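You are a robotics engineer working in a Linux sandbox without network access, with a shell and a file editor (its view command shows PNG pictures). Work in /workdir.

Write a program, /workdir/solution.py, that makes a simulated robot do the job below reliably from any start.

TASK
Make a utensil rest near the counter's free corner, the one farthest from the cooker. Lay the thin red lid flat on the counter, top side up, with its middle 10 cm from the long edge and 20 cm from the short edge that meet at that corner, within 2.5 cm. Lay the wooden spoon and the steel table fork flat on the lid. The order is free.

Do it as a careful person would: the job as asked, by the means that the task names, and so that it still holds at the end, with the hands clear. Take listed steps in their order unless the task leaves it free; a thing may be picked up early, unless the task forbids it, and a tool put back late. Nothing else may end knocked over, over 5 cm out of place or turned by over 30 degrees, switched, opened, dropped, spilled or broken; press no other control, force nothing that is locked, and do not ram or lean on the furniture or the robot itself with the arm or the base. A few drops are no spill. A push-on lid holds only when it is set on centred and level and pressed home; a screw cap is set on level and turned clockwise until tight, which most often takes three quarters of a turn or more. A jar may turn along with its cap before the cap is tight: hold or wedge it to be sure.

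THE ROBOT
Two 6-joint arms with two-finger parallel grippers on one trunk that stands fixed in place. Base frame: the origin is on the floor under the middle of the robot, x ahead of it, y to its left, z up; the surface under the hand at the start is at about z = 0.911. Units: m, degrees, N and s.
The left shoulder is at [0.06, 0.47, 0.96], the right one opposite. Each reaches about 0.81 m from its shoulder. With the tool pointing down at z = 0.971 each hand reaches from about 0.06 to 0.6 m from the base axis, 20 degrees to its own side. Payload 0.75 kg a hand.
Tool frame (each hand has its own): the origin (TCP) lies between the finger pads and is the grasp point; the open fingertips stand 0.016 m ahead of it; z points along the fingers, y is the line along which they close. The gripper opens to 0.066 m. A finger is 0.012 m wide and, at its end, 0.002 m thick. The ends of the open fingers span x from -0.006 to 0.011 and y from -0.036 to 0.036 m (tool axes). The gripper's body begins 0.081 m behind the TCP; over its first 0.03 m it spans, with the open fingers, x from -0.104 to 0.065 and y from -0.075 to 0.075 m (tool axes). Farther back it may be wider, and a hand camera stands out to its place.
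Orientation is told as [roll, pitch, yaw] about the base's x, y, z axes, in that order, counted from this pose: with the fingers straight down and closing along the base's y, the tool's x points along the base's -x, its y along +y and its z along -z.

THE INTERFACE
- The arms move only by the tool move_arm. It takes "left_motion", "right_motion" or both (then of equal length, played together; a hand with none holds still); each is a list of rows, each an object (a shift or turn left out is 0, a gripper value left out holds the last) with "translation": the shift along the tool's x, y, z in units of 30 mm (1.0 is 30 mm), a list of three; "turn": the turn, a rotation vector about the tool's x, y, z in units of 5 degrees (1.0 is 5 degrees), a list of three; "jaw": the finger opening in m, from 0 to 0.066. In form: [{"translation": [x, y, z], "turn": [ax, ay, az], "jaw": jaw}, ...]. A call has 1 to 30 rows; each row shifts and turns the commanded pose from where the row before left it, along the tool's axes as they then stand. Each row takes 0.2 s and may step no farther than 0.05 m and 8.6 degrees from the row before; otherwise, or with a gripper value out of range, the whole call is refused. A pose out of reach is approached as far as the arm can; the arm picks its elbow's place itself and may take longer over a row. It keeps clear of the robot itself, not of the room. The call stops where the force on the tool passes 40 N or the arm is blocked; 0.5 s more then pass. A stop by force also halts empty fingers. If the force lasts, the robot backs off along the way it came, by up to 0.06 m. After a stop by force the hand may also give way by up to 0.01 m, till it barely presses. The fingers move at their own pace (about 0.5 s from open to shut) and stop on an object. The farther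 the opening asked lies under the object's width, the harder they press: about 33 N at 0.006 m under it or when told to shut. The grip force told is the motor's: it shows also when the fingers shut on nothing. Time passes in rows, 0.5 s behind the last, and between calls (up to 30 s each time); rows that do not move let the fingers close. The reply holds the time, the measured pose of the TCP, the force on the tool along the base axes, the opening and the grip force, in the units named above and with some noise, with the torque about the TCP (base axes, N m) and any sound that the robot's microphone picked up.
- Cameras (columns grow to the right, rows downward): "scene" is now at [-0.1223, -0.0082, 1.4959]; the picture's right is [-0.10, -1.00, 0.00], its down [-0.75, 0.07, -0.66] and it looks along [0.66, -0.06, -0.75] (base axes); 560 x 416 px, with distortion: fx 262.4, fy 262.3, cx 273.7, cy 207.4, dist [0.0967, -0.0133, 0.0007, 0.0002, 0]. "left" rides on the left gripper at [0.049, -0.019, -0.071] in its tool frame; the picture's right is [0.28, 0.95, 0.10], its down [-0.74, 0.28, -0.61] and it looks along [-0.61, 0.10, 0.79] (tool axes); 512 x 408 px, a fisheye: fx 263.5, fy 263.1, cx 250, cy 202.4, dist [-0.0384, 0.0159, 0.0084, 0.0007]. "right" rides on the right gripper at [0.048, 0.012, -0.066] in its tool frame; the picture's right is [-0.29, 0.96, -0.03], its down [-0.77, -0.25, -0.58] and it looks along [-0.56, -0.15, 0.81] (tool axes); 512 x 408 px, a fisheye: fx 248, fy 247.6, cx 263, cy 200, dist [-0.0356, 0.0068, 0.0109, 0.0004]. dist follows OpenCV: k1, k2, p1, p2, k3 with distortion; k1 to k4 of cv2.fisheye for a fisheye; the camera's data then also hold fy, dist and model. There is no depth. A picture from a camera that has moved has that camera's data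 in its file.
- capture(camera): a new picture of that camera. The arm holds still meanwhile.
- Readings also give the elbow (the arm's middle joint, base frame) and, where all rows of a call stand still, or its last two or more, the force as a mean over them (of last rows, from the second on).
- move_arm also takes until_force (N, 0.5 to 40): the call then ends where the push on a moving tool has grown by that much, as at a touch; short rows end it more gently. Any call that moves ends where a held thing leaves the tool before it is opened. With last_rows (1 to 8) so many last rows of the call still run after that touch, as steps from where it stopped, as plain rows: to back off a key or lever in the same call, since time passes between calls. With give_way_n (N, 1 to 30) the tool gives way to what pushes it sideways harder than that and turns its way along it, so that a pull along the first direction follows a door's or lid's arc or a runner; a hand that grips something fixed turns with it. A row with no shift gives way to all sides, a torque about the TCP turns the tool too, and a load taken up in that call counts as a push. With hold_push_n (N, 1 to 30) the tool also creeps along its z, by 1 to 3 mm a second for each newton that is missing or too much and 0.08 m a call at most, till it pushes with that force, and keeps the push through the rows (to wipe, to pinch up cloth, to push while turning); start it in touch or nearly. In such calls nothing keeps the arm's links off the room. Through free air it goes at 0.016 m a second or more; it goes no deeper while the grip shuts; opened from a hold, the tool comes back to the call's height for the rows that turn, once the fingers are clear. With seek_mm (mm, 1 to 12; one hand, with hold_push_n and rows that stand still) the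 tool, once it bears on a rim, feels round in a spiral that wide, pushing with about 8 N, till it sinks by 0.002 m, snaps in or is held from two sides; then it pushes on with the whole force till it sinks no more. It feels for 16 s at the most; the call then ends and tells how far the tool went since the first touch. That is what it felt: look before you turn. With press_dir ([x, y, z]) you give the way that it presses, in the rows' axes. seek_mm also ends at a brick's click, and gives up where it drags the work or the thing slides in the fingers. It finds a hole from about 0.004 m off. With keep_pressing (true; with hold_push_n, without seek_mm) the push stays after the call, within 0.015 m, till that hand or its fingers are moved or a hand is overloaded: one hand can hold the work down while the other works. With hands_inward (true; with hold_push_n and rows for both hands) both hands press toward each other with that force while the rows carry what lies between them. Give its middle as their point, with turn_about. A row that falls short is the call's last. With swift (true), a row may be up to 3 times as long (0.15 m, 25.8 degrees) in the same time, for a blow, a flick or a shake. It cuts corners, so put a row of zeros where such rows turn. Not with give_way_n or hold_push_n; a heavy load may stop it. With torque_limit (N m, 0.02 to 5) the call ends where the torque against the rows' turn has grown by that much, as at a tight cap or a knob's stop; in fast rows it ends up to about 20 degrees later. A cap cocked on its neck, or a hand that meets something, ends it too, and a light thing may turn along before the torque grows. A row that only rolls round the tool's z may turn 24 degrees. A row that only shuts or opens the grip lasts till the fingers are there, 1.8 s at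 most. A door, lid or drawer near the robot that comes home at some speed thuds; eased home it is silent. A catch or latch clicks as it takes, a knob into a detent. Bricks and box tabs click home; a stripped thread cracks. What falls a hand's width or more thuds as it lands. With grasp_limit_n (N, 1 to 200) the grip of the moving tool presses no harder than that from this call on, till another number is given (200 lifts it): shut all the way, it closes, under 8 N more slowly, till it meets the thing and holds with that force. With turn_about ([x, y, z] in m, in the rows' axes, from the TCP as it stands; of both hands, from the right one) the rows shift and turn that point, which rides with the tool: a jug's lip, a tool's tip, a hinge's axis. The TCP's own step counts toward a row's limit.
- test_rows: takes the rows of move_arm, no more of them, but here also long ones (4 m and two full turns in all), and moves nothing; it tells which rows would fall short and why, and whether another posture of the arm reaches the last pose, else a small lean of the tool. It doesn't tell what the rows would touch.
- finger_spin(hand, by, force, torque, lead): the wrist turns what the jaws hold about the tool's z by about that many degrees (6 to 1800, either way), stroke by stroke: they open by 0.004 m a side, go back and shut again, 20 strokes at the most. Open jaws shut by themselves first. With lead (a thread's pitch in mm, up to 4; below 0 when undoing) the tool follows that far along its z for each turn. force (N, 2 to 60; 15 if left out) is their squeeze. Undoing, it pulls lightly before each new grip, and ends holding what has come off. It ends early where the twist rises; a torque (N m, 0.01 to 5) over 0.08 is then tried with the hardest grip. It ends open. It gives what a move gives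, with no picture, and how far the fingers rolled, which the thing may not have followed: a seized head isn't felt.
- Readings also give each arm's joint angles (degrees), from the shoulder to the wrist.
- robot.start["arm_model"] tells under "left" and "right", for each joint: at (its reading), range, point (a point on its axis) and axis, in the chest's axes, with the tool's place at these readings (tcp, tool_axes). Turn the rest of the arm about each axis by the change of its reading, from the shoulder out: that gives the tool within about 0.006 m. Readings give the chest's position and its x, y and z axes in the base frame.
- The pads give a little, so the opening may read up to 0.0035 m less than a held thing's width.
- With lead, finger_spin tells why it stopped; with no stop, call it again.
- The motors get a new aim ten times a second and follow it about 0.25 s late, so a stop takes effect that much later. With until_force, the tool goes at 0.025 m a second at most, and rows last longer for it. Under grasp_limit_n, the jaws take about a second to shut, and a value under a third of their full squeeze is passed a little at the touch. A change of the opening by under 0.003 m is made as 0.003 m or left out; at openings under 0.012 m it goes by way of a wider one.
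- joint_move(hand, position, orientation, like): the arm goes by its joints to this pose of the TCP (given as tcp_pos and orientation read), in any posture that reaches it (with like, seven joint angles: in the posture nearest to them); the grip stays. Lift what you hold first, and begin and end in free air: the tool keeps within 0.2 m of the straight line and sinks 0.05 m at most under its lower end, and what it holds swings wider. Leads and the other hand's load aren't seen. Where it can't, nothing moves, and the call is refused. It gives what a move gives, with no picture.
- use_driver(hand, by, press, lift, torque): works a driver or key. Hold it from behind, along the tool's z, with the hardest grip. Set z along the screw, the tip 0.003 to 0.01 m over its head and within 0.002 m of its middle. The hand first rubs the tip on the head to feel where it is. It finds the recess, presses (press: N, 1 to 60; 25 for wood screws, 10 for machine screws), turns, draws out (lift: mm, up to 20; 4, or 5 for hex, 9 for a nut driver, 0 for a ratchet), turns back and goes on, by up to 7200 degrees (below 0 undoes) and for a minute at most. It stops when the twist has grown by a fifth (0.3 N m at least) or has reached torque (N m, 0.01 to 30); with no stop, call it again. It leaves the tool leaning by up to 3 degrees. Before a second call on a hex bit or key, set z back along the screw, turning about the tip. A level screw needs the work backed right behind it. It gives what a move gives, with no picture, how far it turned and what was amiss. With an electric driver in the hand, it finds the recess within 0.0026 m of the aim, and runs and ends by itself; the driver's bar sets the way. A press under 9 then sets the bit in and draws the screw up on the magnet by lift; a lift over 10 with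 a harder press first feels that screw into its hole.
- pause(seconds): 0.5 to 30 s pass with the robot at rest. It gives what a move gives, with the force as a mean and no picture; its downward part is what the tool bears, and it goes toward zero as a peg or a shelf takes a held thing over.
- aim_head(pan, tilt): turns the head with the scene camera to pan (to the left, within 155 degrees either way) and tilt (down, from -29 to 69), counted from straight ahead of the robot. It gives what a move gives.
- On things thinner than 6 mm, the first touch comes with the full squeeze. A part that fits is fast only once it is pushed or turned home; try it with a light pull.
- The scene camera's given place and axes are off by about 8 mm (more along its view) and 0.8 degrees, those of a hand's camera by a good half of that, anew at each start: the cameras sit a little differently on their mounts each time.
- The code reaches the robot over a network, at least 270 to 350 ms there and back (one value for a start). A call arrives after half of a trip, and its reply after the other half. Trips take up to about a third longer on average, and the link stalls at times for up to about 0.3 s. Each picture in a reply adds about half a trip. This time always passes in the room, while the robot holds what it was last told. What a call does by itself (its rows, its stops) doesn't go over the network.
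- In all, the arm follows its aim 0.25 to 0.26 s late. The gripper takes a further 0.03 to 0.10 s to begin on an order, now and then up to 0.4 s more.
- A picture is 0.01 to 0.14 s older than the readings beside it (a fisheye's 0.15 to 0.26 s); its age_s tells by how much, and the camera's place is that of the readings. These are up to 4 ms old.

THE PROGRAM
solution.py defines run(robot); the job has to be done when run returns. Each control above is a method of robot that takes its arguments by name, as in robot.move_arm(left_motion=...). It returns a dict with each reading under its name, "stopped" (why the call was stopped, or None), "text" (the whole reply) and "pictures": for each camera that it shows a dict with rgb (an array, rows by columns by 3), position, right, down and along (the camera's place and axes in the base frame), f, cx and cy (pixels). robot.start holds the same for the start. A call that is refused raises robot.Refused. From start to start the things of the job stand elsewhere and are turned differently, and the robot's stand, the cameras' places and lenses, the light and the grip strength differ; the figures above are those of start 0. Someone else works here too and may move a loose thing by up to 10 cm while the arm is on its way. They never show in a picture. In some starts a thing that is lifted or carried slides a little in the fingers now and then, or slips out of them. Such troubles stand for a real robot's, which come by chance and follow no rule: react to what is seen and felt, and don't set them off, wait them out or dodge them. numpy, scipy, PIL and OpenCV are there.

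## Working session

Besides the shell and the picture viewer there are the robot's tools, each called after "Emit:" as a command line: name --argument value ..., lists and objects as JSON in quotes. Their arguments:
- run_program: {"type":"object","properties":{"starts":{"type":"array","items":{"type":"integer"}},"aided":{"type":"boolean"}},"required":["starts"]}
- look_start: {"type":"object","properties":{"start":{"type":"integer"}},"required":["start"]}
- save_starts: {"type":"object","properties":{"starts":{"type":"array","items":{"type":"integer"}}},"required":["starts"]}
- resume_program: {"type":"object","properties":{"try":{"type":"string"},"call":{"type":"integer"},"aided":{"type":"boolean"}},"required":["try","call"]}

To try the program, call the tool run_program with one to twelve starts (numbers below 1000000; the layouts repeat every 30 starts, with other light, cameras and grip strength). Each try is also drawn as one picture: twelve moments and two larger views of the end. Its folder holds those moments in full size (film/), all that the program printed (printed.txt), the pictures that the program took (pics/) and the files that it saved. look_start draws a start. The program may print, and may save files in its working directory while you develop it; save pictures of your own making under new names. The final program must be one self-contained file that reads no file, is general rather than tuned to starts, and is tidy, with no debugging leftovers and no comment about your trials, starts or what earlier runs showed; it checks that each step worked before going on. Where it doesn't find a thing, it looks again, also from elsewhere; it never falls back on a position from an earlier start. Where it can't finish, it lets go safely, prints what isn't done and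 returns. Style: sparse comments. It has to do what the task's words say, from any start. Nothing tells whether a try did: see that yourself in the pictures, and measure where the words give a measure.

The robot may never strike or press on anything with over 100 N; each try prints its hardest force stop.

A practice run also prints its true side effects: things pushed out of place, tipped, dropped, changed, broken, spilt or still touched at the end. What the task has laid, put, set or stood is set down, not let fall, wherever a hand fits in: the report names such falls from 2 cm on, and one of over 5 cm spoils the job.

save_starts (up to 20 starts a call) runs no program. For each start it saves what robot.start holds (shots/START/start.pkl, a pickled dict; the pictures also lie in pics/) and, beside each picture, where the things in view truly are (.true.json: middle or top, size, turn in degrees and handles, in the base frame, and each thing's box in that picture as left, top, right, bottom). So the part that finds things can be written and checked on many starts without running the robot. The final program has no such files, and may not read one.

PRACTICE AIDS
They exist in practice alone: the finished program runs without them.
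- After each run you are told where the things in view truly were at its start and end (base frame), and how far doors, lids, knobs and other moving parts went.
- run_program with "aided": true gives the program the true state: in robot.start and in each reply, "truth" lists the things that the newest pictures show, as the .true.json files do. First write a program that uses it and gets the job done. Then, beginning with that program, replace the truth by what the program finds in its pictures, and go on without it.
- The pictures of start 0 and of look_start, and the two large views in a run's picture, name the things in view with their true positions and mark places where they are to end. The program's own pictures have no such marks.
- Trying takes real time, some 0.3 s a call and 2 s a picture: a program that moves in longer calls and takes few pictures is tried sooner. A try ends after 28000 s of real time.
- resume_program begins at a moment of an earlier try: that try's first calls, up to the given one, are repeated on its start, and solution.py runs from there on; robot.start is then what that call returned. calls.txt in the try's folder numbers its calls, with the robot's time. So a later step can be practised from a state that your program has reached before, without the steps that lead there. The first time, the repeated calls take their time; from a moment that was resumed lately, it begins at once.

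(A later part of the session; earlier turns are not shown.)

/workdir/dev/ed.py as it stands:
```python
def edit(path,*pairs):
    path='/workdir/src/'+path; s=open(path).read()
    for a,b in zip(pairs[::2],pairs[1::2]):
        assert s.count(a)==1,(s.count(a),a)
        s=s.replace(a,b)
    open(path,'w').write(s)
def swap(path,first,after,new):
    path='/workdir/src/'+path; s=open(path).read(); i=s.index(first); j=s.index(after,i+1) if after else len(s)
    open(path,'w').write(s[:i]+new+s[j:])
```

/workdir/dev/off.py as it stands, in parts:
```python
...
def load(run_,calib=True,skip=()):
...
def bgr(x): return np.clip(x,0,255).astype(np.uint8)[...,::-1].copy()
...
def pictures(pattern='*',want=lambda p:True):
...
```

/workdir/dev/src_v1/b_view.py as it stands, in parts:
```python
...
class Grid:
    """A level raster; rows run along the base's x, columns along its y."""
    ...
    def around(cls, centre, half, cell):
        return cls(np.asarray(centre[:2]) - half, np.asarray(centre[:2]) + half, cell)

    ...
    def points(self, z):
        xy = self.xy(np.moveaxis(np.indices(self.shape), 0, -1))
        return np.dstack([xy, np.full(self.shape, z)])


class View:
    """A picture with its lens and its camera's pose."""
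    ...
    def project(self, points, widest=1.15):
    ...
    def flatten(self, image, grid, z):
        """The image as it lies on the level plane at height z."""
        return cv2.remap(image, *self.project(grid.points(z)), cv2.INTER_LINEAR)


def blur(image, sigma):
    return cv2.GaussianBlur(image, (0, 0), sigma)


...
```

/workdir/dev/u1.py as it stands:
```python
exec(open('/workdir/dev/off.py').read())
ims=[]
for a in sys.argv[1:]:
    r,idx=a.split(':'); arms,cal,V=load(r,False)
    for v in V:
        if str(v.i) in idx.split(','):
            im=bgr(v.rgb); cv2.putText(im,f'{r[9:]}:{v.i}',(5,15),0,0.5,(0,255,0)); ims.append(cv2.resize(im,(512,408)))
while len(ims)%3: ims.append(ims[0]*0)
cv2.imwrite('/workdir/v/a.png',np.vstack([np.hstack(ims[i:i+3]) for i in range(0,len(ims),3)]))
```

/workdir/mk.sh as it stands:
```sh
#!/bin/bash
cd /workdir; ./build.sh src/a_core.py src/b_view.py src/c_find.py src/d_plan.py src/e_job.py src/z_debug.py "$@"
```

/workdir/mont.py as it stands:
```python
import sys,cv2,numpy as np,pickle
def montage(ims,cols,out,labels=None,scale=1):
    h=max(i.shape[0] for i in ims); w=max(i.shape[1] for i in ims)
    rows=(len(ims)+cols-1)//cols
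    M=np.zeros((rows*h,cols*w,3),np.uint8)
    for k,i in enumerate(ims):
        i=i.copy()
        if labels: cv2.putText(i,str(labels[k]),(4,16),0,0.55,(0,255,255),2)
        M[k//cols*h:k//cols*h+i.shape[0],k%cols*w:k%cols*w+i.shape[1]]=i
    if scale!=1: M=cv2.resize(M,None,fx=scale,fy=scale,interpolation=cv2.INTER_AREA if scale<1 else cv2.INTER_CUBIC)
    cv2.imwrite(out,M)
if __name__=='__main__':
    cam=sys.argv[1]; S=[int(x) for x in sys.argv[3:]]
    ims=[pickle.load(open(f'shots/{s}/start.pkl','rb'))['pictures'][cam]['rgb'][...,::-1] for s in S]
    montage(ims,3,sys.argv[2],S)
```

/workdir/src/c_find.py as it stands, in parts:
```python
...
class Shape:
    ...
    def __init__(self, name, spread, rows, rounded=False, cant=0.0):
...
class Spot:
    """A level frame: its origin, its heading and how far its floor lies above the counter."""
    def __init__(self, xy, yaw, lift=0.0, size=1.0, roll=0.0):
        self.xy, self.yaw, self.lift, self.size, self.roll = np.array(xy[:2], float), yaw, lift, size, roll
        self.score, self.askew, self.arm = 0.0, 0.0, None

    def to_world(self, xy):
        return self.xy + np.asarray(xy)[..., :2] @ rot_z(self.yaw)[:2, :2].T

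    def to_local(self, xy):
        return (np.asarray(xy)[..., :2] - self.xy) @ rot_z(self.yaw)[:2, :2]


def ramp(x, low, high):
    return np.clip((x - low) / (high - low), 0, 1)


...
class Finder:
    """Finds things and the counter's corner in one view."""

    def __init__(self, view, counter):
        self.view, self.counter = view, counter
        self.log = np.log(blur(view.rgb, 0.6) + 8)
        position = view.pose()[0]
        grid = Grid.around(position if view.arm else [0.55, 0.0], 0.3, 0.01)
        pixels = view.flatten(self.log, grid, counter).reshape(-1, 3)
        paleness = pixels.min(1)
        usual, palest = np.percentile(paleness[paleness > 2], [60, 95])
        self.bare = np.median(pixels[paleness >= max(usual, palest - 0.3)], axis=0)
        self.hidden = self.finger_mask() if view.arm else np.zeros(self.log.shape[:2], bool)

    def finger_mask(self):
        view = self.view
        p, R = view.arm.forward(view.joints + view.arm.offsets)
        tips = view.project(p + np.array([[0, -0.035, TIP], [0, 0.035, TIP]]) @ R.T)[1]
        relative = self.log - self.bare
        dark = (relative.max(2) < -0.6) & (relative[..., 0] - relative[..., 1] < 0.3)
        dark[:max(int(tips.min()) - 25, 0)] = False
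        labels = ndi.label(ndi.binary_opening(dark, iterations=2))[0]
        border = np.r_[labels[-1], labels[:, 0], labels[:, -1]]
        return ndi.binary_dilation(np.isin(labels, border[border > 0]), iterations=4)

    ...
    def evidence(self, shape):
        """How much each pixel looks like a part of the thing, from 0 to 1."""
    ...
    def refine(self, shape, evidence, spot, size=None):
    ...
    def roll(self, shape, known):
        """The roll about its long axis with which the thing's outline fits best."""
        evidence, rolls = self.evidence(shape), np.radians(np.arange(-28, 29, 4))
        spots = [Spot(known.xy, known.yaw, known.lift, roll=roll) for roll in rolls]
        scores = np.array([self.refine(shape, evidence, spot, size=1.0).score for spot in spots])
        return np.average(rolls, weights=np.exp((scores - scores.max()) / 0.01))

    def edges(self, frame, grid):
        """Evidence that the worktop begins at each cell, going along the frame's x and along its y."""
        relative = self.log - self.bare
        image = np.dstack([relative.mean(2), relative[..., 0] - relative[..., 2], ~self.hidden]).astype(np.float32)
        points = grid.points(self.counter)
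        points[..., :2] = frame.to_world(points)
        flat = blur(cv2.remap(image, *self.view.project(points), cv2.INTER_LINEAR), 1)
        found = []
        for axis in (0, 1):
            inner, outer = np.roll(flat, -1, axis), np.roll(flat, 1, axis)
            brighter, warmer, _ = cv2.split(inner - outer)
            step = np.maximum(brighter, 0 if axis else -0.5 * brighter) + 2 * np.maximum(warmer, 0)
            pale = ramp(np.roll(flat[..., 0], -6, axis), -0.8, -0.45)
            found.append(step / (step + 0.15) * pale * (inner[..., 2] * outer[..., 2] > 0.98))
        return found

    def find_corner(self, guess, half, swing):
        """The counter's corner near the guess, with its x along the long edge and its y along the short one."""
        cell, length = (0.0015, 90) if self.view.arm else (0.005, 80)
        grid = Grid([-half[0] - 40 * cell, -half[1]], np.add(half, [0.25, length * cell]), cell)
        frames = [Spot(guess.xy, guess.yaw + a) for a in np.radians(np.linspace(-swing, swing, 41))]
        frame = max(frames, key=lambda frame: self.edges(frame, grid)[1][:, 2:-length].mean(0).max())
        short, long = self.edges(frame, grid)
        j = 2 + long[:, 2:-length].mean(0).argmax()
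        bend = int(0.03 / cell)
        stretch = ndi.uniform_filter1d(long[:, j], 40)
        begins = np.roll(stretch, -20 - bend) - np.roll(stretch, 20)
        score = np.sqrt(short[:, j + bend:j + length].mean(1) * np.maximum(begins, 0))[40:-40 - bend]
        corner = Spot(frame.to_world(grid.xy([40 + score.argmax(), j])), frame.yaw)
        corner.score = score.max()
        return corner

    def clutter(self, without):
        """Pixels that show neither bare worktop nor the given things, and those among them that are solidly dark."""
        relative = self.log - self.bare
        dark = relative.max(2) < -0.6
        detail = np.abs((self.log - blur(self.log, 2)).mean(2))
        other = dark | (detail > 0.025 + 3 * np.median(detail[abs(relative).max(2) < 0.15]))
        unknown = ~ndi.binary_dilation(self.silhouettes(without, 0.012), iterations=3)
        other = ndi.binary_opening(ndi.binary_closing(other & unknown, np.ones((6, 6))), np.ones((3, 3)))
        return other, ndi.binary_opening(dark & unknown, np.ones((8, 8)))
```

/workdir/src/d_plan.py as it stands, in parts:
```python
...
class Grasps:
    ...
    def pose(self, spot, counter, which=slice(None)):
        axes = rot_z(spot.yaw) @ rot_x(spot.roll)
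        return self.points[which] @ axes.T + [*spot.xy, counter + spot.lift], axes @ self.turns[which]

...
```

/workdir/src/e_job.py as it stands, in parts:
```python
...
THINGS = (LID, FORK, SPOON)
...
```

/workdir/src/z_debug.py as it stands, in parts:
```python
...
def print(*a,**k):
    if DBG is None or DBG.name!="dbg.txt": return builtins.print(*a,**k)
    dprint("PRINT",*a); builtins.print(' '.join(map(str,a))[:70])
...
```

```bash
cd /workdir && python3 - <<'E'
exec(open('/workdir/dev/ed.py').read())
swap('c_find.py','    def __init__(self, view, counter):','    def finger_mask','''    def __init__(self, view, counter):
        self.view, self.counter = view, counter
        self.log = np.log(blur(view.rgb, 0.6) + 8)
        self.bare = self.worktop_colour()
        self.hidden = self.finger_mask() if view.arm else np.zeros(self.log.shape[:2], bool)

    def worktop_colour(self):
        grid = Grid.around(self.view.pose()[0] if self.view.arm else [0.55, 0.0], 0.3, 0.005)
        pixels = self.view.flatten(self.log, grid, self.counter).reshape(-1, 3)
        paleness = pixels.min(1)
        usual, palest = np.percentile(paleness[paleness > 2], [60, 95])
        worktop = paleness >= max(usual, palest - 0.3)
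        # Where the worktop is overexposed, only the fringe of that area shows its colour.
        headroom = (np.percentile(self.log, 99.7, axis=(0, 1)) - pixels).min(1)
        fringe = (headroom > 0.025) & (headroom < 0.15) & (paleness > palest - 0.5)
        if np.median(headroom[worktop]) < 0.02 and fringe.sum() > 20:
            worktop = fringe
        return np.median(pixels[worktop], axis=0)

''')
E
cat > dev/u3.py <<'E'
# old against new scores of logged finds
exec(open('/workdir/dev/off.py').read())
SH={s.name:s for s in THINGS}; out=[]
for p,v,cal in pictures(sys.argv[1] if len(sys.argv)>1 else '*',lambda p:p['finds'] and (p['cam']=='scene' or p['gap']>0.06)):
    rgb=p['pic']['rgb'][::3,::3].astype(float); clip=((np.percentile(rgb,99.7,axis=(0,1))-rgb).min(2)<5).mean()
    if clip<0.08: continue
    f=Finder(v,cal.counter)
    pixels=v.flatten(f.log,Grid.around(v.pose()[0] if v.arm else [0.55,0.0],0.3,0.01),cal.counter).reshape(-1,3); pl=pixels.min(1); u,pp=np.percentile(pl[pl>2],[60,95]); old=np.median(pixels[pl>=max(u,pp-0.3)],axis=0); new=f.bare
    if abs(old-new).max()<0.02: continue
    best={}
    for name,kind,half,lift,_,top,c in p['finds']:
        if top[0][3]>best.get(name,(0.2,))[0]: best[name]=(top[0][3],lift,top[0])
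    for name,(s,lift,(xy,yaw,size,_)) in best.items():
        r=[]
        for b in (old,new):
            f.bare=b; f.hidden=f.finger_mask() if v.arm else f.hidden
            r.append(f.refine(SH[name],f.evidence(SH[name]),Spot(xy,yaw,lift)).score)
        out.append((name,p['cam']=='scene',r[1]-r[0],r[0],r[1],p['run'],p['i']))
for name in SH:
  for sc in (0,1):
    o=sorted(x[2:] for x in out if x[:2]==(name,sc))
    if o: print(name,'scene'*sc,len(o),'mean gain %.3f'%np.mean([x[0] for x in o]),' | '.join(f'{x[1]:.2f}>{x[2]:.2f} {x[3]}:{x[4]}' for x in o[:5]+o[-4:]))
E
time python3 dev/u3.py
```

```text
lid  54 mean gain -0.005 0.54>0.48 029_start135:60 | 0.74>0.71 023_start98:276 | 0.72>0.69 023_start98:248 | 0.78>0.75 023_start98:78 | 0.74>0.72 017_start88:47 | 0.67>0.68 029_start148:146 | 0.69>0.71 031_start1008:28 | 0.51>0.56 030_start147:33 | 0.63>0.70 027_start135:92
lid scene 17 mean gain -0.021 0.44>0.36 028_start141:10 | 0.44>0.36 029_start141:10 | 0.44>0.36 024_start141:10 | 0.84>0.78 031_start1003:8 | 0.90>0.87 023_start98:8 | 0.93>0.93 019_start74:8 | 0.93>0.93 020_start74:8 | 0.93>0.93 018_start74:8 | 0.92>0.92 027_start141:62
fork  61 mean gain 0.017 0.47>0.43 027_start123:27 | 0.46>0.43 032_start1016:38 | 0.46>0.43 032_start1016:17 | 0.68>0.67 023_start98:80 | 0.48>0.47 032_start1016:46 | 0.58>0.69 023_start98:264 | 0.50>0.65 023_start98:233 | 0.56>0.71 023_start98:82 | 0.22>0.40 032_start1016:59
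fork scene 13 mean gain 0.069 0.70>0.69 029_start148:8 | 0.61>0.61 023_start98:141 | 0.64>0.64 022_start74:8 | 0.61>0.61 023_start98:104 | 0.64>0.64 023_start98:8 | 0.38>0.52 028_start141:10 | 0.36>0.52 027_start141:62 | 0.38>0.59 024_start141:10 | 0.41>0.67 027_start141:14
spoon  84 mean gain 0.081 0.94>0.70 023_start98:100 | 0.89>0.67 023_start98:280 | 0.22>0.17 032_start1016:122 | 0.84>0.79 031_start1009:36 | 0.54>0.52 030_start147:54 | 0.31>0.85 032_start1016:166 | 0.29>0.85 032_start1016:199 | 0.27>0.82 032_start1016:100 | 0.27>0.85 032_start1016:111
spoon scene 17 mean gain -0.015 0.47>0.29 027_start141:62 | 0.45>0.37 029_start141:10 | 0.44>0.37 028_start141:10 | 0.41>0.35 024_start141:10 | 0.87>0.86 031_start1003:8 | 0.69>0.69 023_start98:104 | 0.69>0.70 023_start98:178 | 0.68>0.69 023_start98:8 | 0.73>0.86 029_start148:8
real	0m30.363s
user	0m29.626s
sys	0m0.892s
```

```bash
cd /workdir && python3 dev/u1.py 029_start141:8,10 023_start98:100 029_start135:60 030_start147:54 032_start1016:59; grep -E "corner|\[(8|10)\]" runs/029_start141/dbg.txt | head -12 | cut -c1-150
```

```text
    corner (0.256,0.246,-91° l0.0 s0.29)
    corner (0.250,0.240,-90° l0.0 s0.32)
    [10] find lid half (0.28, 0.46) (0.408,-0.259,145° l0.0 s0.44) seen 1.00 size 0.98 next [0.2, 0.2] err [4. 8.] 2° tilt 0 z [0.926, 0.943]
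    [10] find spoon half (0.28, 0.46) (0.680,0.044,102° l0.0 s0.44) seen 1.00 size 1.02 next [0.42, 0.33] err [ 6. -2.] 2° tilt 0 z [0.916, 0.932]
    [10] find lid half (0.28, 0.46) (0.408,-0.259,145° l0.0 s0.44) seen 1.00 size 0.98 next [0.2, 0.2] err [4. 8.] 2° tilt 0 z [0.926, 0.943]
    [10] track lid half 0.04 (0.407,-0.257,148° l0.0 s0.39) seen 1.00 size 1.02 next [] err [2. 9.] 5° tilt 0 z [0.926, 0.943]
    [10] find spoon half (0.28, 0.46) (0.680,0.044,102° l0.0 s0.44) seen 1.00 size 1.02 next [0.42, 0.33] err [ 6. -2.] 2° tilt 0 z [0.916, 0.932]
    [10] track spoon half 0.04 (0.680,0.046,102° l0.0 s0.42) seen 1.00 size 0.99 next [] err [ 8. -2.] 2° tilt 0 z [0.916, 0.932]
    [10] find fork half (0.28, 0.46) (0.479,0.005,-65° l0.0 s0.38) seen 1.00 size 0.88 next [0.38, 0.33] err [-45.   3.] -1° tilt 0 z [0.916, 0.939]
    [10] track fork half 0.04 (0.496,-0.032,-66° l0.0 s0.37) seen 1.00 size 1.02 next [] err [-4.  2.] -2° tilt 0 z [0.916, 0.939]
    corner (0.256,0.228,-92° l0.0 s0.72)
    corner (0.256,0.228,-92° l0.0 s0.71)
```

View /workdir/v/a.png

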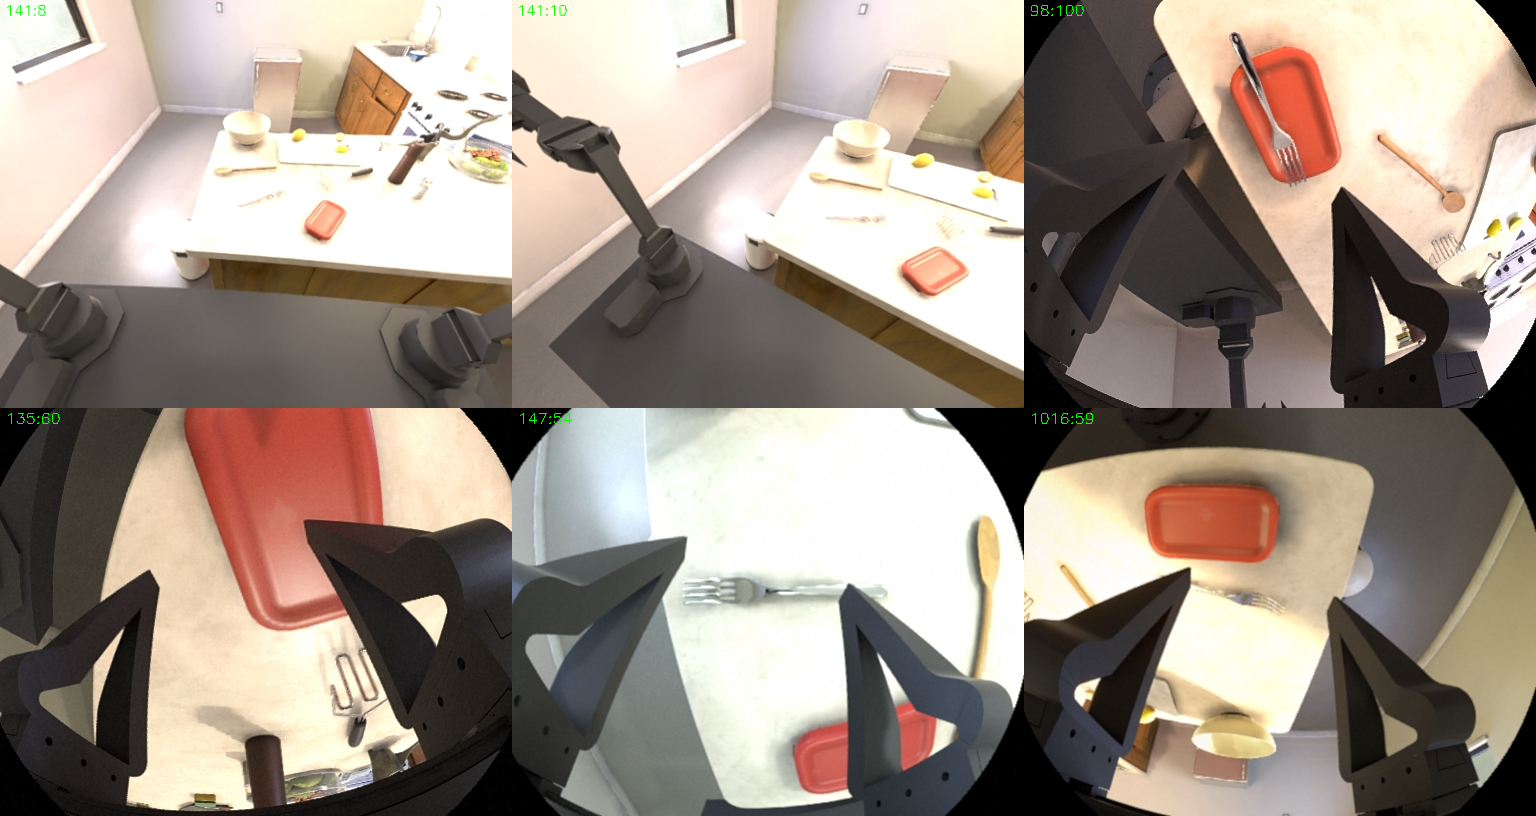

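Emit:
save_starts --starts '[200,201,202,203,204,205,206,207,208,209,210,211,212,213,214,215,216,217,218,219]'

```text
shots/200: start.pkl, pics/000_scene.true.json, pics/000_right.true.json, pics/000_left.true.json
shots/201: start.pkl, pics/000_scene.true.json, pics/000_right.true.json, pics/000_left.true.json
shots/202: start.pkl, pics/000_scene.true.json, pics/000_right.true.json, pics/000_left.true.json
shots/203: start.pkl, pics/000_scene.true.json, pics/000_right.true.json, pics/000_left.true.json
shots/204: start.pkl, pics/000_scene.true.json, pics/000_right.true.json, pics/000_left.true.json
shots/205: start.pkl, pics/000_scene.true.json, pics/000_right.true.json, pics/000_left.true.json
shots/206: start.pkl, pics/000_scene.true.json, pics/000_right.true.json, pics/000_left.true.json
shots/207: start.pkl, pics/000_scene.true.json, pics/000_right.true.json, pics/000_left.true.json
shots/208: start.pkl, pics/000_scene.true.json, pics/000_right.true.json, pics/000_left.true.json
shots/209: start.pkl, pics/000_scene.true.json, pics/000_right.true.json, pics/000_left.true.json
shots/210: start.pkl, pics/000_scene.true.json, pics/000_right.true.json, pics/000_left.true.json
shots/211: start.pkl, pics/000_scene.true.json, pics/000_right.true.json, pics/000_left.true.json
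shots/212: start.pkl, pics/000_scene.true.json, pics/000_right.true.json, pics/000_left.true.json
shots/213: start.pkl, pics/000_scene.true.json, pics/000_right.true.json, pics/000_left.true.json
shots/214: start.pkl, pics/000_scene.true.json, pics/000_right.true.json, pics/000_left.true.json
shots/215: start.pkl, pics/000_scene.true.json, pics/000_right.true.json, pics/000_left.true.json
shots/216: start.pkl, pics/000_scene.true.json, pics/000_right.true.json, pics/000_left.true.json
shots/217: start.pkl, pics/000_scene.true.json, pics/000_right.true.json, pics/000_left.true.json
shots/218: start.pkl, pics/000_scene.true.json, pics/000_right.true.json, pics/000_left.true.json
shots/219: start.pkl, pics/000_scene.true.json, pics/000_right.true.json, pics/000_left.true.json
```

Emit:
save_starts --starts '[220,221,222,223,224,225,226,227,228,229,230,231,232,233,234,235,236,237,238,239]'

```text
shots/220: start.pkl, pics/000_scene.true.json, pics/000_right.true.json, pics/000_left.true.json
shots/221: start.pkl, pics/000_scene.true.json, pics/000_right.true.json, pics/000_left.true.json
shots/222: start.pkl, pics/000_scene.true.json, pics/000_right.true.json, pics/000_left.true.json
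shots/223: start.pkl, pics/000_scene.true.json, pics/000_right.true.json, pics/000_left.true.json
shots/224: start.pkl, pics/000_scene.true.json, pics/000_right.true.json, pics/000_left.true.json
shots/225: start.pkl, pics/000_scene.true.json, pics/000_right.true.json, pics/000_left.true.json
shots/226: start.pkl, pics/000_scene.true.json, pics/000_right.true.json, pics/000_left.true.json
shots/227: start.pkl, pics/000_scene.true.json, pics/000_right.true.json, pics/000_left.true.json
shots/228: start.pkl, pics/000_scene.true.json, pics/000_right.true.json, pics/000_left.true.json
shots/229: start.pkl, pics/000_scene.true.json, pics/000_right.true.json, pics/000_left.true.json
shots/230: start.pkl, pics/000_scene.true.json, pics/000_right.true.json, pics/000_left.true.json
shots/231: start.pkl, pics/000_scene.true.json, pics/000_right.true.json, pics/000_left.true.json
shots/232: start.pkl, pics/000_scene.true.json, pics/000_right.true.json, pics/000_left.true.json
shots/233: start.pkl, pics/000_scene.true.json, pics/000_right.true.json, pics/000_left.true.json
shots/234: start.pkl, pics/000_scene.true.json, pics/000_right.true.json, pics/000_left.true.json
shots/235: start.pkl, pics/000_scene.true.json, pics/000_right.true.json, pics/000_left.true.json
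shots/236: start.pkl, pics/000_scene.true.json, pics/000_right.true.json, pics/000_left.true.json
shots/237: start.pkl, pics/000_scene.true.json, pics/000_right.true.json, pics/000_left.true.json
shots/238: start.pkl, pics/000_scene.true.json, pics/000_right.true.json, pics/000_left.true.json
shots/239: start.pkl, pics/000_scene.true.json, pics/000_right.true.json, pics/000_left.true.json
```

Emit:
save_starts --starts '[240,241,242,243,244,245,246,247,248,249,250,251,252,253,254,255,256,257,258,259]'

```text
shots/240: start.pkl, pics/000_scene.true.json, pics/000_right.true.json, pics/000_left.true.json
shots/241: start.pkl, pics/000_scene.true.json, pics/000_right.true.json, pics/000_left.true.json
shots/242: start.pkl, pics/000_scene.true.json, pics/000_right.true.json, pics/000_left.true.json
shots/243: start.pkl, pics/000_scene.true.json, pics/000_right.true.json, pics/000_left.true.json
shots/244: start.pkl, pics/000_scene.true.json, pics/000_right.true.json, pics/000_left.true.json
shots/245: start.pkl, pics/000_scene.true.json, pics/000_right.true.json, pics/000_left.true.json
shots/246: start.pkl, pics/000_scene.true.json, pics/000_right.true.json, pics/000_left.true.json
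shots/247: start.pkl, pics/000_scene.true.json, pics/000_right.true.json, pics/000_left.true.json
shots/248: start.pkl, pics/000_scene.true.json, pics/000_right.true.json, pics/000_left.true.json
shots/249: start.pkl, pics/000_scene.true.json, pics/000_right.true.json, pics/000_left.true.json
shots/250: start.pkl, pics/000_scene.true.json, pics/000_right.true.json, pics/000_left.true.json
shots/251: start.pkl, pics/000_scene.true.json, pics/000_right.true.json, pics/000_left.true.json
shots/252: start.pkl, pics/000_scene.true.json, pics/000_right.true.json, pics/000_left.true.json
shots/253: start.pkl, pics/000_scene.true.json, pics/000_right.true.json, pics/000_left.true.json
shots/254: start.pkl, pics/000_scene.true.json, pics/000_right.true.json, pics/000_left.true.json
shots/255: start.pkl, pics/000_scene.true.json, pics/000_right.true.json, pics/000_left.true.json
shots/256: start.pkl, pics/000_scene.true.json, pics/000_right.true.json, pics/000_left.true.json
shots/257: start.pkl, pics/000_scene.true.json, pics/000_right.true.json, pics/000_left.true.json
shots/258: start.pkl, pics/000_scene.true.json, pics/000_right.true.json, pics/000_left.true.json
shots/259: start.pkl, pics/000_scene.true.json, pics/000_right.true.json, pics/000_left.true.json
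```

Emit:
save_starts --starts '[260,261,262,263,264,265,266,267,268,269,270,271,272,273,274,275,276,277,278,279]'

```text
shots/260: start.pkl, pics/000_scene.true.json, pics/000_right.true.json, pics/000_left.true.json
shots/261: start.pkl, pics/000_scene.true.json, pics/000_right.true.json, pics/000_left.true.json
shots/262: start.pkl, pics/000_scene.true.json, pics/000_right.true.json, pics/000_left.true.json
shots/263: start.pkl, pics/000_scene.true.json, pics/000_right.true.json, pics/000_left.true.json
shots/264: start.pkl, pics/000_scene.true.json, pics/000_right.true.json, pics/000_left.true.json
shots/265: start.pkl, pics/000_scene.true.json, pics/000_right.true.json, pics/000_left.true.json
shots/266: start.pkl, pics/000_scene.true.json, pics/000_right.true.json, pics/000_left.true.json
shots/267: start.pkl, pics/000_scene.true.json, pics/000_right.true.json, pics/000_left.true.json
shots/268: start.pkl, pics/000_scene.true.json, pics/000_right.true.json, pics/000_left.true.json
shots/269: start.pkl, pics/000_scene.true.json, pics/000_right.true.json, pics/000_left.true.json
shots/270: start.pkl, pics/000_scene.true.json, pics/000_right.true.json, pics/000_left.true.json
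shots/271: start.pkl, pics/000_scene.true.json, pics/000_right.true.json, pics/000_left.true.json
shots/272: start.pkl, pics/000_scene.true.json, pics/000_right.true.json, pics/000_left.true.json
shots/273: start.pkl, pics/000_scene.true.json, pics/000_right.true.json, pics/000_left.true.json
shots/274: start.pkl, pics/000_scene.true.json, pics/000_right.true.json, pics/000_left.true.json
shots/275: start.pkl, pics/000_scene.true.json, pics/000_right.true.json, pics/000_left.true.json
shots/276: start.pkl, pics/000_scene.true.json, pics/000_right.true.json, pics/000_left.true.json
shots/277: start.pkl, pics/000_scene.true.json, pics/000_right.true.json, pics/000_left.true.json
shots/278: start.pkl, pics/000_scene.true.json, pics/000_right.true.json, pics/000_left.true.json
shots/279: start.pkl, pics/000_scene.true.json, pics/000_right.true.json, pics/000_left.true.json
```

Emit:
save_starts --starts '[280,281,282,283,284,285,286,287,288,289,290,291,292,293,294,295,296,297,298,299]'

```text
shots/280: start.pkl, pics/000_scene.true.json, pics/000_right.true.json, pics/000_left.true.json
shots/281: start.pkl, pics/000_scene.true.json, pics/000_right.true.json, pics/000_left.true.json
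shots/282: start.pkl, pics/000_scene.true.json, pics/000_right.true.json, pics/000_left.true.json
shots/283: start.pkl, pics/000_scene.true.json, pics/000_right.true.json, pics/000_left.true.json
shots/284: start.pkl, pics/000_scene.true.json, pics/000_right.true.json, pics/000_left.true.json
shots/285: start.pkl, pics/000_scene.true.json, pics/000_right.true.json, pics/000_left.true.json
shots/286: start.pkl, pics/000_scene.true.json, pics/000_right.true.json, pics/000_left.true.json
shots/287: start.pkl, pics/000_scene.true.json, pics/000_right.true.json, pics/000_left.true.json
shots/288: start.pkl, pics/000_scene.true.json, pics/000_right.true.json, pics/000_left.true.json
shots/289: start.pkl, pics/000_scene.true.json, pics/000_right.true.json, pics/000_left.true.json
shots/290: start.pkl, pics/000_scene.true.json, pics/000_right.true.json, pics/000_left.true.json
shots/291: start.pkl, pics/000_scene.true.json, pics/000_right.true.json, pics/000_left.true.json
shots/292: start.pkl, pics/000_scene.true.json, pics/000_right.true.json, pics/000_left.true.json
shots/293: start.pkl, pics/000_scene.true.json, pics/000_right.true.json, pics/000_left.true.json
shots/294: start.pkl, pics/000_scene.true.json, pics/000_right.true.json, pics/000_left.true.json
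shots/295: start.pkl, pics/000_scene.true.json, pics/000_right.true.json, pics/000_left.true.json
shots/296: start.pkl, pics/000_scene.true.json, pics/000_right.true.json, pics/000_left.true.json
shots/297: start.pkl, pics/000_scene.true.json, pics/000_right.true.json, pics/000_left.true.json
shots/298: start.pkl, pics/000_scene.true.json, pics/000_right.true.json, pics/000_left.true.json
shots/299: start.pkl, pics/000_scene.true.json, pics/000_right.true.json, pics/000_left.true.json
```

Emit:
save_starts --starts '[300,301,302,303,304,305,306,307,308,309,310,311,312,313,314,315,316,317,318,319]'

```text
shots/300: start.pkl, pics/000_scene.true.json, pics/000_right.true.json, pics/000_left.true.json
shots/301: start.pkl, pics/000_scene.true.json, pics/000_right.true.json, pics/000_left.true.json
shots/302: start.pkl, pics/000_scene.true.json, pics/000_right.true.json, pics/000_left.true.json
shots/303: start.pkl, pics/000_scene.true.json, pics/000_right.true.json, pics/000_left.true.json
shots/304: start.pkl, pics/000_scene.true.json, pics/000_right.true.json, pics/000_left.true.json
shots/305: start.pkl, pics/000_scene.true.json, pics/000_right.true.json, pics/000_left.true.json
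shots/306: start.pkl, pics/000_scene.true.json, pics/000_right.true.json, pics/000_left.true.json
shots/307: start.pkl, pics/000_scene.true.json, pics/000_right.true.json, pics/000_left.true.json
shots/308: start.pkl, pics/000_scene.true.json, pics/000_right.true.json, pics/000_left.true.json
shots/309: start.pkl, pics/000_scene.true.json, pics/000_right.true.json, pics/000_left.true.json
shots/310: start.pkl, pics/000_scene.true.json, pics/000_right.true.json, pics/000_left.true.json
shots/311: start.pkl, pics/000_scene.true.json, pics/000_right.true.json, pics/000_left.true.json
shots/312: start.pkl, pics/000_scene.true.json, pics/000_right.true.json, pics/000_left.true.json
shots/313: start.pkl, pics/000_scene.true.json, pics/000_right.true.json, pics/000_left.true.json
shots/314: start.pkl, pics/000_scene.true.json, pics/000_right.true.json, pics/000_left.true.json
shots/315: start.pkl, pics/000_scene.true.json, pics/000_right.true.json, pics/000_left.true.json
shots/316: start.pkl, pics/000_scene.true.json, pics/000_right.true.json, pics/000_left.true.json
shots/317: start.pkl, pics/000_scene.true.json, pics/000_right.true.json, pics/000_left.true.json
shots/318: start.pkl, pics/000_scene.true.json, pics/000_right.true.json, pics/000_left.true.json
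shots/319: start.pkl, pics/000_scene.true.json, pics/000_right.true.json, pics/000_left.true.json
```

```bash
cd /workdir && cat > dev/u4.py <<'E'
exec(open('/workdir/dev/off.py').read())
S=collections.defaultdict(list)
for p,v,cal in pictures('*',lambda p:p['corner']):
    S[p['run'],p['cam']=='scene'].append((p['corner'][3],p['i']))
for sc in (0,1):
    seen=set(); o=[]
    for s,r in sorted((min(x),r) for (r,c),x in S.items() if c==sc):
        if r[4:] not in seen: seen.add(r[4:]); o.append(f'{r}:{s[1]} {s[0]}')
    print(sc,o[:12],np.median([s for (r,c),x in S.items() if c==sc for s,_ in x]))
ims=[]
for p,v,cal in pictures('032_start1010',lambda p:p['i'] in(19,21,39)):
    f=Finder(v,cal.counter); fr=Spot([0.26,0.49],np.radians(-90.7)); g=Grid([-0.15,-0.08],[0.33,0.2],0.0015)
    P=g.points(cal.counter); P[...,:2]=fr.to_world(P); s,l=f.edges(fr,g)
    ims.append(np.hstack([bgr(cv2.remap(v.rgb,*v.project(P),cv2.INTER_LINEAR)),bgr(np.dstack([s,l,l*0])*400)]))
cv2.imwrite('v/a.png',cv2.resize(np.hstack(ims),None,fx=1.4,fy=1.4))
E
python3 dev/u4.py
```

```text
0 ['032_start1010:119 0.15', '022_start74:36 0.46', '019_start84:35 0.47', '030_start127:30 0.51', '031_start1006:101 0.51', '029_start129:115 0.52', '017_start69:161 0.53', '019_start87:169 0.54', '032_start1011:65 0.6', '029_start148:92 0.6', '023_start98:262 0.6', '031_start1000:75 0.61'] 0.71
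1 ['027_start141:10 0.27', '017_start87:8 0.36', '024_start121:8 0.4', '030_start129:8 0.41', '017_start69:8 0.46', '029_start148:8 0.47', '018_start79:8 0.5', '018_start84:8 0.51', '031_start1000:8 0.51', '031_start1008:8 0.53', '031_start1009:8 0.56', '032_start1014:8 0.56'] 0.61
```

View /workdir/v/a.png

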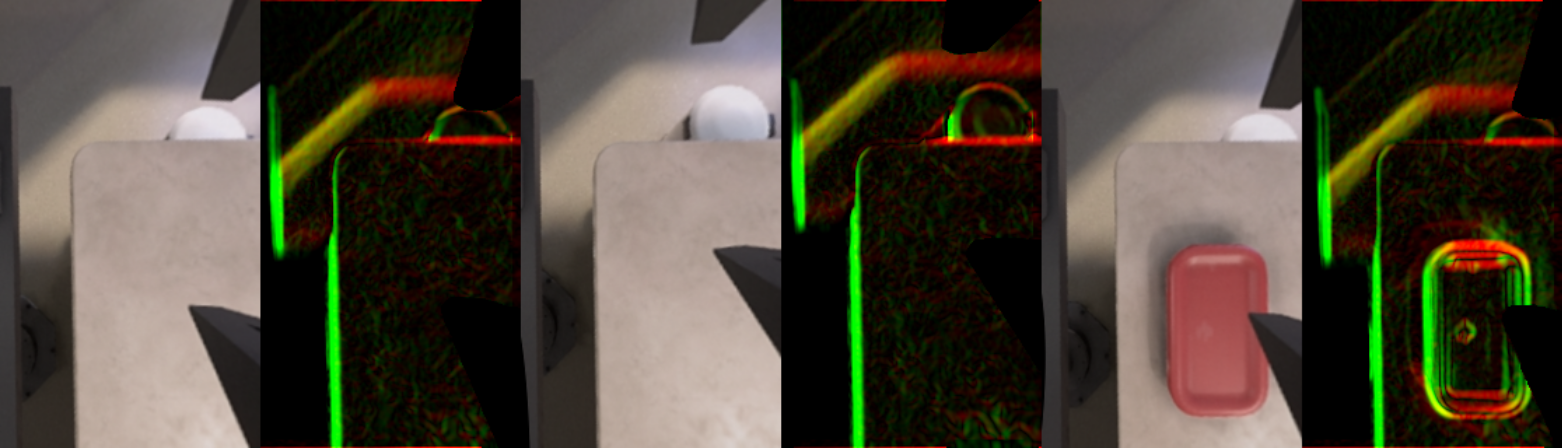

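```bash
cd /workdir && cp src/c_find.py dev/c_find_old.py && cat > dev/mkcorner.py <<'E'
exec(open('/workdir/dev/off.py').read())
import copy
out=[]; cnt=collections.Counter()
for p,v,cal in pictures('*',lambda p:p['corner']):
    key=(p['run'][4:],p['cam'])
    if '1010' in p['run'] and p['i']>60: continue
    if cnt[key]>=(3 if v.arm and '1010' not in p['run'] else 5 if v.arm else 2): continue
    cnt[key]+=1
    C=[q['corner'][:3] for q in p['all'] if q['corner'] and q['cam']==p['cam']]
    t=np.median(C,0) if not('1010' in p['run'] and v.arm) else np.array([0.26,0.49,-90.7])
    out.append((p['run'],p['i'],copy.deepcopy((p['pic'],v.pose(),Finder(v,cal.counter).hidden)),bool(v.arm),cal.counter,t))
pickle.dump(out,open('dev/corners.pkl','wb')); print(len(out))
E
python3 dev/mkcorner.py
cat > dev/u5.py <<'E'
exec(open('/workdir/dev/off.py').read())
from multiprocessing import Pool
cv2.setNumThreads(1)
D=pickle.load(open('dev/corners.pkl','rb'))
def one(n):
    r,i,(pic,pose,hid),hand,z,t=D[n]; rng=np.random.default_rng(n)
    v=View(pic); v.pose=lambda:pose; v.arm=hand; Finder.finger_mask=lambda s:hid; f=Finder(v,z); T=Spot(t,np.radians(t[2]))
    if hand:
        c=f.find_corner(Spot(T.xy+rng.uniform(-.03,.03,2),T.yaw+rng.uniform(-.04,.04)),(0.07,0.07),6)
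        false=max(k.score for k in [f.find_corner(Spot(T.to_world([a,0]),T.yaw),(0.07,0.03),1) for a in(-0.09,0.09)] if abs(T.to_local(k.xy)[0])>0.012 or setattr(k,'score',0) is None)
    else:
        c=f.find_corner(Spot([0.33,0.2],-np.pi/2),(0.95,0.15),14)
        false=max(k.score for k in [f.find_corner(Spot(T.to_world([a,0]),T.yaw),(0.4,0.03),1) for a in(-0.44,0.44)] if abs(T.to_local(k.xy)[0])>0.03 or setattr(k,'score',0) is None)
    return hand,f'{r[9:]}:{i}',T.to_local(c.xy)*1000,c.score,false
with Pool(2) as P: R=P.map(one,range(len(D)))
for h in(1,0):
    X=[x for x in R if x[0]==h]; E=np.array([x[2] for x in X])
    print('hand' if h else 'scene',len(X),'med err',np.median(E,0).round(1),'mad',np.median(abs(E),0).round(1),'score med %.2f'%np.median([x[3] for x in X]))
    print('  worst',[(x[1],*x[2].round().astype(int).tolist()) for x in sorted(X,key=lambda x:-abs(x[2]).max())[:6]])
    print('  low',' '.join(f'{x[1]} {x[3]:.2f}/{x[4]:.2f};' for x in sorted(X,key=lambda x:x[3])[:8]))
    print('  false',' '.join(f'{x[1]} {x[3]:.2f}/{x[4]:.2f};' for x in sorted(X,key=lambda x:x[3]-x[4])[:8]))
E
time python3 dev/u5.py
```

```text
234
hand 168 med err [ 0.2 -0. ] mad [0.8 0.7] score med 0.69
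  worst [('1010:39', 112, 1), ('128:37', 103, 61), ('141:52', 101, 58), ('128:45', 98, 60), ('68:62', 97, 53), ('98:56', 95, 67)]
  low 127:30 0.07/0.16; 1006:29 0.14/0.05; 141:38 0.14/0.05; 68:44 0.18/0.06; 128:45 0.19/0.14; 68:28 0.20/0.28; 1001:76 0.20/0.16; 128:37 0.21/0.11;
  false 127:30 0.07/0.16; 68:28 0.20/0.28; 128:19 0.22/0.22; 1010:39 0.47/0.46; 1001:76 0.20/0.16; 128:45 0.19/0.14; 1001:45 0.21/0.14; 1006:29 0.14/0.05;
scene 66 med err [ 0.  -0.1] mad [0.4 2. ] score med 0.62
  worst [('1008:8', 0, -30), ('74:8', 0, -25), ('74:8', 0, -25), ('141:10', 1, -17), ('87:8', -10, 11), ('145:8', 11, -5)]
  low 141:8 0.29/0.15; 141:10 0.29/0.21; 121:8 0.40/0.26; 121:8 0.40/0.26; 87:8 0.40/0.32; 129:8 0.41/0.24; 129:8 0.43/0.23; 87:8 0.44/0.37;
  false 87:8 0.44/0.37; 141:10 0.29/0.21; 79:8 0.50/0.41; 87:8 0.40/0.32; 79:8 0.51/0.39; 141:8 0.29/0.15; 121:8 0.40/0.26; 1009:8 0.57/0.43;
real	1m48.675s
user	3m21.197s
sys	0m7.444s
```

```bash
cd /workdir && python3 - <<'E'
s=open('dev/mkcorner.py').read()
s=s.replace("    out.append(","""    hid=np.mean([Finder(View(q['pic'],v.arm),cal.counter).hidden for q in [q for q in p['all'] if q['cam']==p['cam'] and q['gap']>0.06 and q['i']<=p['i']][:10]],0)>0.7 if v.arm else None
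    out.append(""").replace("Finder(v,cal.counter).hidden)),bool","hid)),bool")
open('dev/mkcorner.py','w').write(s)
E
python3 dev/mkcorner.py; python3 dev/u5.py | head -4
python3 - <<'E'
exec(open('/workdir/dev/ed.py').read())
swap('c_find.py','    def edges(self','    def clutter','''    def edges(self, frame, grid):
        """Evidence that the worktop begins at each cell, going along the frame's x and along its y."""
        red, green, blue = cv2.split(self.log - self.bare)
        image = np.dstack([(red + green + blue) / 3, red - blue, red - green, ~self.hidden]).astype(np.float32)
        points = grid.points(self.counter)
        points[..., :2] = frame.to_world(points)
        flat = blur(cv2.remap(image, *self.view.project(points), cv2.INTER_LINEAR), 1)
        worktop = ramp(flat[..., 0], -0.8, -0.45) * ramp(flat[..., 2], 0.35, 0.2)
        found = []
        for axis, across in enumerate(((9, 1), (1, 9))):
            inner, outer = np.roll(flat, -1, axis), np.roll(flat, 1, axis)
            change = (inner - outer)[..., :3]
            step = np.maximum(change, -0.7 * change) @ np.float32([1, 1.5, 1.5])
            # The borders of shadows are soft.
            step = cv2.morphologyEx(step, cv2.MORPH_TOPHAT, np.ones(across, np.uint8))
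            found.append(step / (step + 0.1) * np.roll(worktop, -6, axis) * (inner[..., 3] * outer[..., 3] > 0.98))
        return found

    def find_corner(self, guess, half, swing):
        """The counter's corner near the guess, with its x along the long edge and its y along the short one."""
        cell, length = (0.0015, 90) if self.view.arm else (0.005, 80)
        grid = Grid([-half[0] - 40 * cell, -half[1]], np.add(half, [0.25, length * cell]), cell)
        frames = [Spot(guess.xy, guess.yaw + a) for a in np.radians(np.linspace(-swing, swing, 41))]
        frame = max(frames, key=lambda frame: self.edges(frame, grid)[1][:, 2:-length].mean(0).max())
        short, long = self.edges(frame, grid)
        j = 2 + long[:, 2:-length].mean(0).argmax()
        bend = int(0.03 / cell)
        stretch = ndi.uniform_filter1d(long[:, j - 1:j + 2].max(1), 40)
        begins = np.roll(stretch, -20 - bend) - np.roll(stretch, 20)
        score = np.sqrt(short[:, j + bend:j + length].mean(1) * np.maximum(begins, 0))[40:-int(0.25 / cell)]
        corner = Spot(frame.to_world(grid.xy([40 + score.argmax(), j])), frame.yaw)
        corner.score = score.max()
        return corner

''')
E
python3 dev/u5.py
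```

```text
234
hand 168 med err [ 0.  -0.1] mad [0.7 0.6] score med 0.71
  worst [('1010:39', 112, 1), ('127:30', -5, -13), ('128:37', 7, 2), ('1016:19', 5, -6), ('68:28', -6, 2), ('98:39', -6, 1)]
  low 1010:19 0.29/0.15; 1010:21 0.32/0.18; 74:17 0.41/0.13; 1010:39 0.47/0.46; 84:37 0.49/0.22; 84:56 0.50/0.19; 1006:120 0.50/0.26; 127:30 0.51/0.14;
  false 1010:39 0.47/0.46; 74:34 0.54/0.41; 1010:21 0.32/0.18; 1010:19 0.29/0.15; 74:48 0.53/0.37; 1010:55 0.60/0.40; 68:62 0.71/0.49; 1006:120 0.50/0.26;
hand 168 med err [-0.1  0.2] mad [0.8 0.7] score med 0.75
  worst [('127:30', -5, -13), ('98:62', 0, 7), ('128:37', 7, 2), ('1016:19', 5, -6), ('98:96', 0, 6), ('98:78', 0, 6)]
  low 1010:39 0.43/0.19; 1010:19 0.49/0.17; 1010:21 0.51/0.19; 1006:101 0.53/0.49; 1006:120 0.54/0.49; 127:30 0.56/0.48; 129:115 0.57/0.20; 74:17 0.58/0.25;
  false 1006:101 0.53/0.49; 1006:120 0.54/0.49; 127:30 0.56/0.48; 1010:39 0.43/0.19; 1010:19 0.49/0.17; 1010:21 0.51/0.19; 74:17 0.58/0.25; 129:115 0.57/0.20;
scene 66 med err [  0.1 -16.4] mad [ 0.5 16.4] score med 0.69
  worst [('1002:8', 1, -33), ('145:8', 11, -30), ('1008:8', 0, -30), ('124:8', 6, -27), ('1005:8', 0, -25), ('94:8', 0, -25)]
  low 141:8 0.45/0.17; 84:8 0.48/0.37; 87:8 0.49/0.36; 141:10 0.49/0.21; 84:8 0.49/0.36; 87:8 0.50/0.36; 1014:8 0.50/0.32; 121:8 0.51/0.23;
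  false 84:8 0.48/0.37; 87:8 0.49/0.36; 84:8 0.49/0.36; 87:8 0.50/0.36; 79:8 0.52/0.36; 79:8 0.54/0.36; 1014:8 0.50/0.32; 1003:8 0.65/0.46;
```

```bash
cd /workdir && cat > dev/u6.py <<'E'
exec(open('/workdir/dev/off.py').read())
D=pickle.load(open('dev/corners.pkl','rb')); ims=[]; done=set()
for r,i,(pic,pose,hid),hand,z,t in D:
    if f'{r[9:]}:{i}' not in sys.argv[1:] or (r[9:],i) in done: continue
    done.add((r[9:],i))
    v=View(pic); v.pose=lambda:pose; v.arm=hand; Finder.finger_mask=lambda s:hid; f=Finder(v,z); fr=Spot(t,np.radians(t[2])); k=1 if hand else 10/3
    g=Grid(np.array([-0.15,-0.08])*k,np.array([0.33,0.2])*k,0.0015*k)
    P=g.points(z); P[...,:2]=fr.to_world(P); s,l=f.edges(fr,g)
    ims.append(cv2.resize(np.hstack([bgr(cv2.remap(v.rgb,*v.project(P),cv2.INTER_LINEAR)),bgr(np.dstack([s,l,l*0])*300)]),(500,430)))
    print(r,i,fr.to_local(pose[0]).round(3),l[100:200,42:58].mean(0).round(2))
montage(ims,3,'v/a.png')
E
python3 dev/u6.py 1006:101 127:30 1002:8 1008:8 84:8 98:62
```

```text
018_start84 8 [ 0.877 -0.4  ] [0.04 0.04 0.04 0.03 0.02 0.02 0.05 0.06 0.19 0.55 0.64 0.57 0.06 0.15
 0.66 0.73]
023_start98 62 [ 0.092 -0.034] [0.   0.   0.   0.   0.   0.01 0.01 0.   0.   0.13 0.57 0.63 0.56 0.51
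 0.67 0.73]
030_start127 30 [0.34  0.024] [0.44 0.64 0.73 0.75 0.69 0.52 0.26 0.07 0.05 0.05 0.05 0.05 0.06 0.04
 0.03 0.01]
031_start1002 8 [ 0.464 -0.424] [0.   0.   0.   0.03 0.44 0.66 0.65 0.5  0.17 0.5  0.65 0.61 0.14 0.03
 0.02 0.02]
031_start1006 101 [0.358 0.072] [0.04 0.04 0.02 0.02 0.03 0.02 0.   0.15 0.4  0.59 0.67 0.7  0.66 0.5
 0.21 0.06]
031_start1008 8 [ 0.342 -0.445] [0.02 0.03 0.04 0.41 0.7  0.76 0.68 0.14 0.1  0.62 0.71 0.54 0.12 0.02
 0.01 0.02]
```

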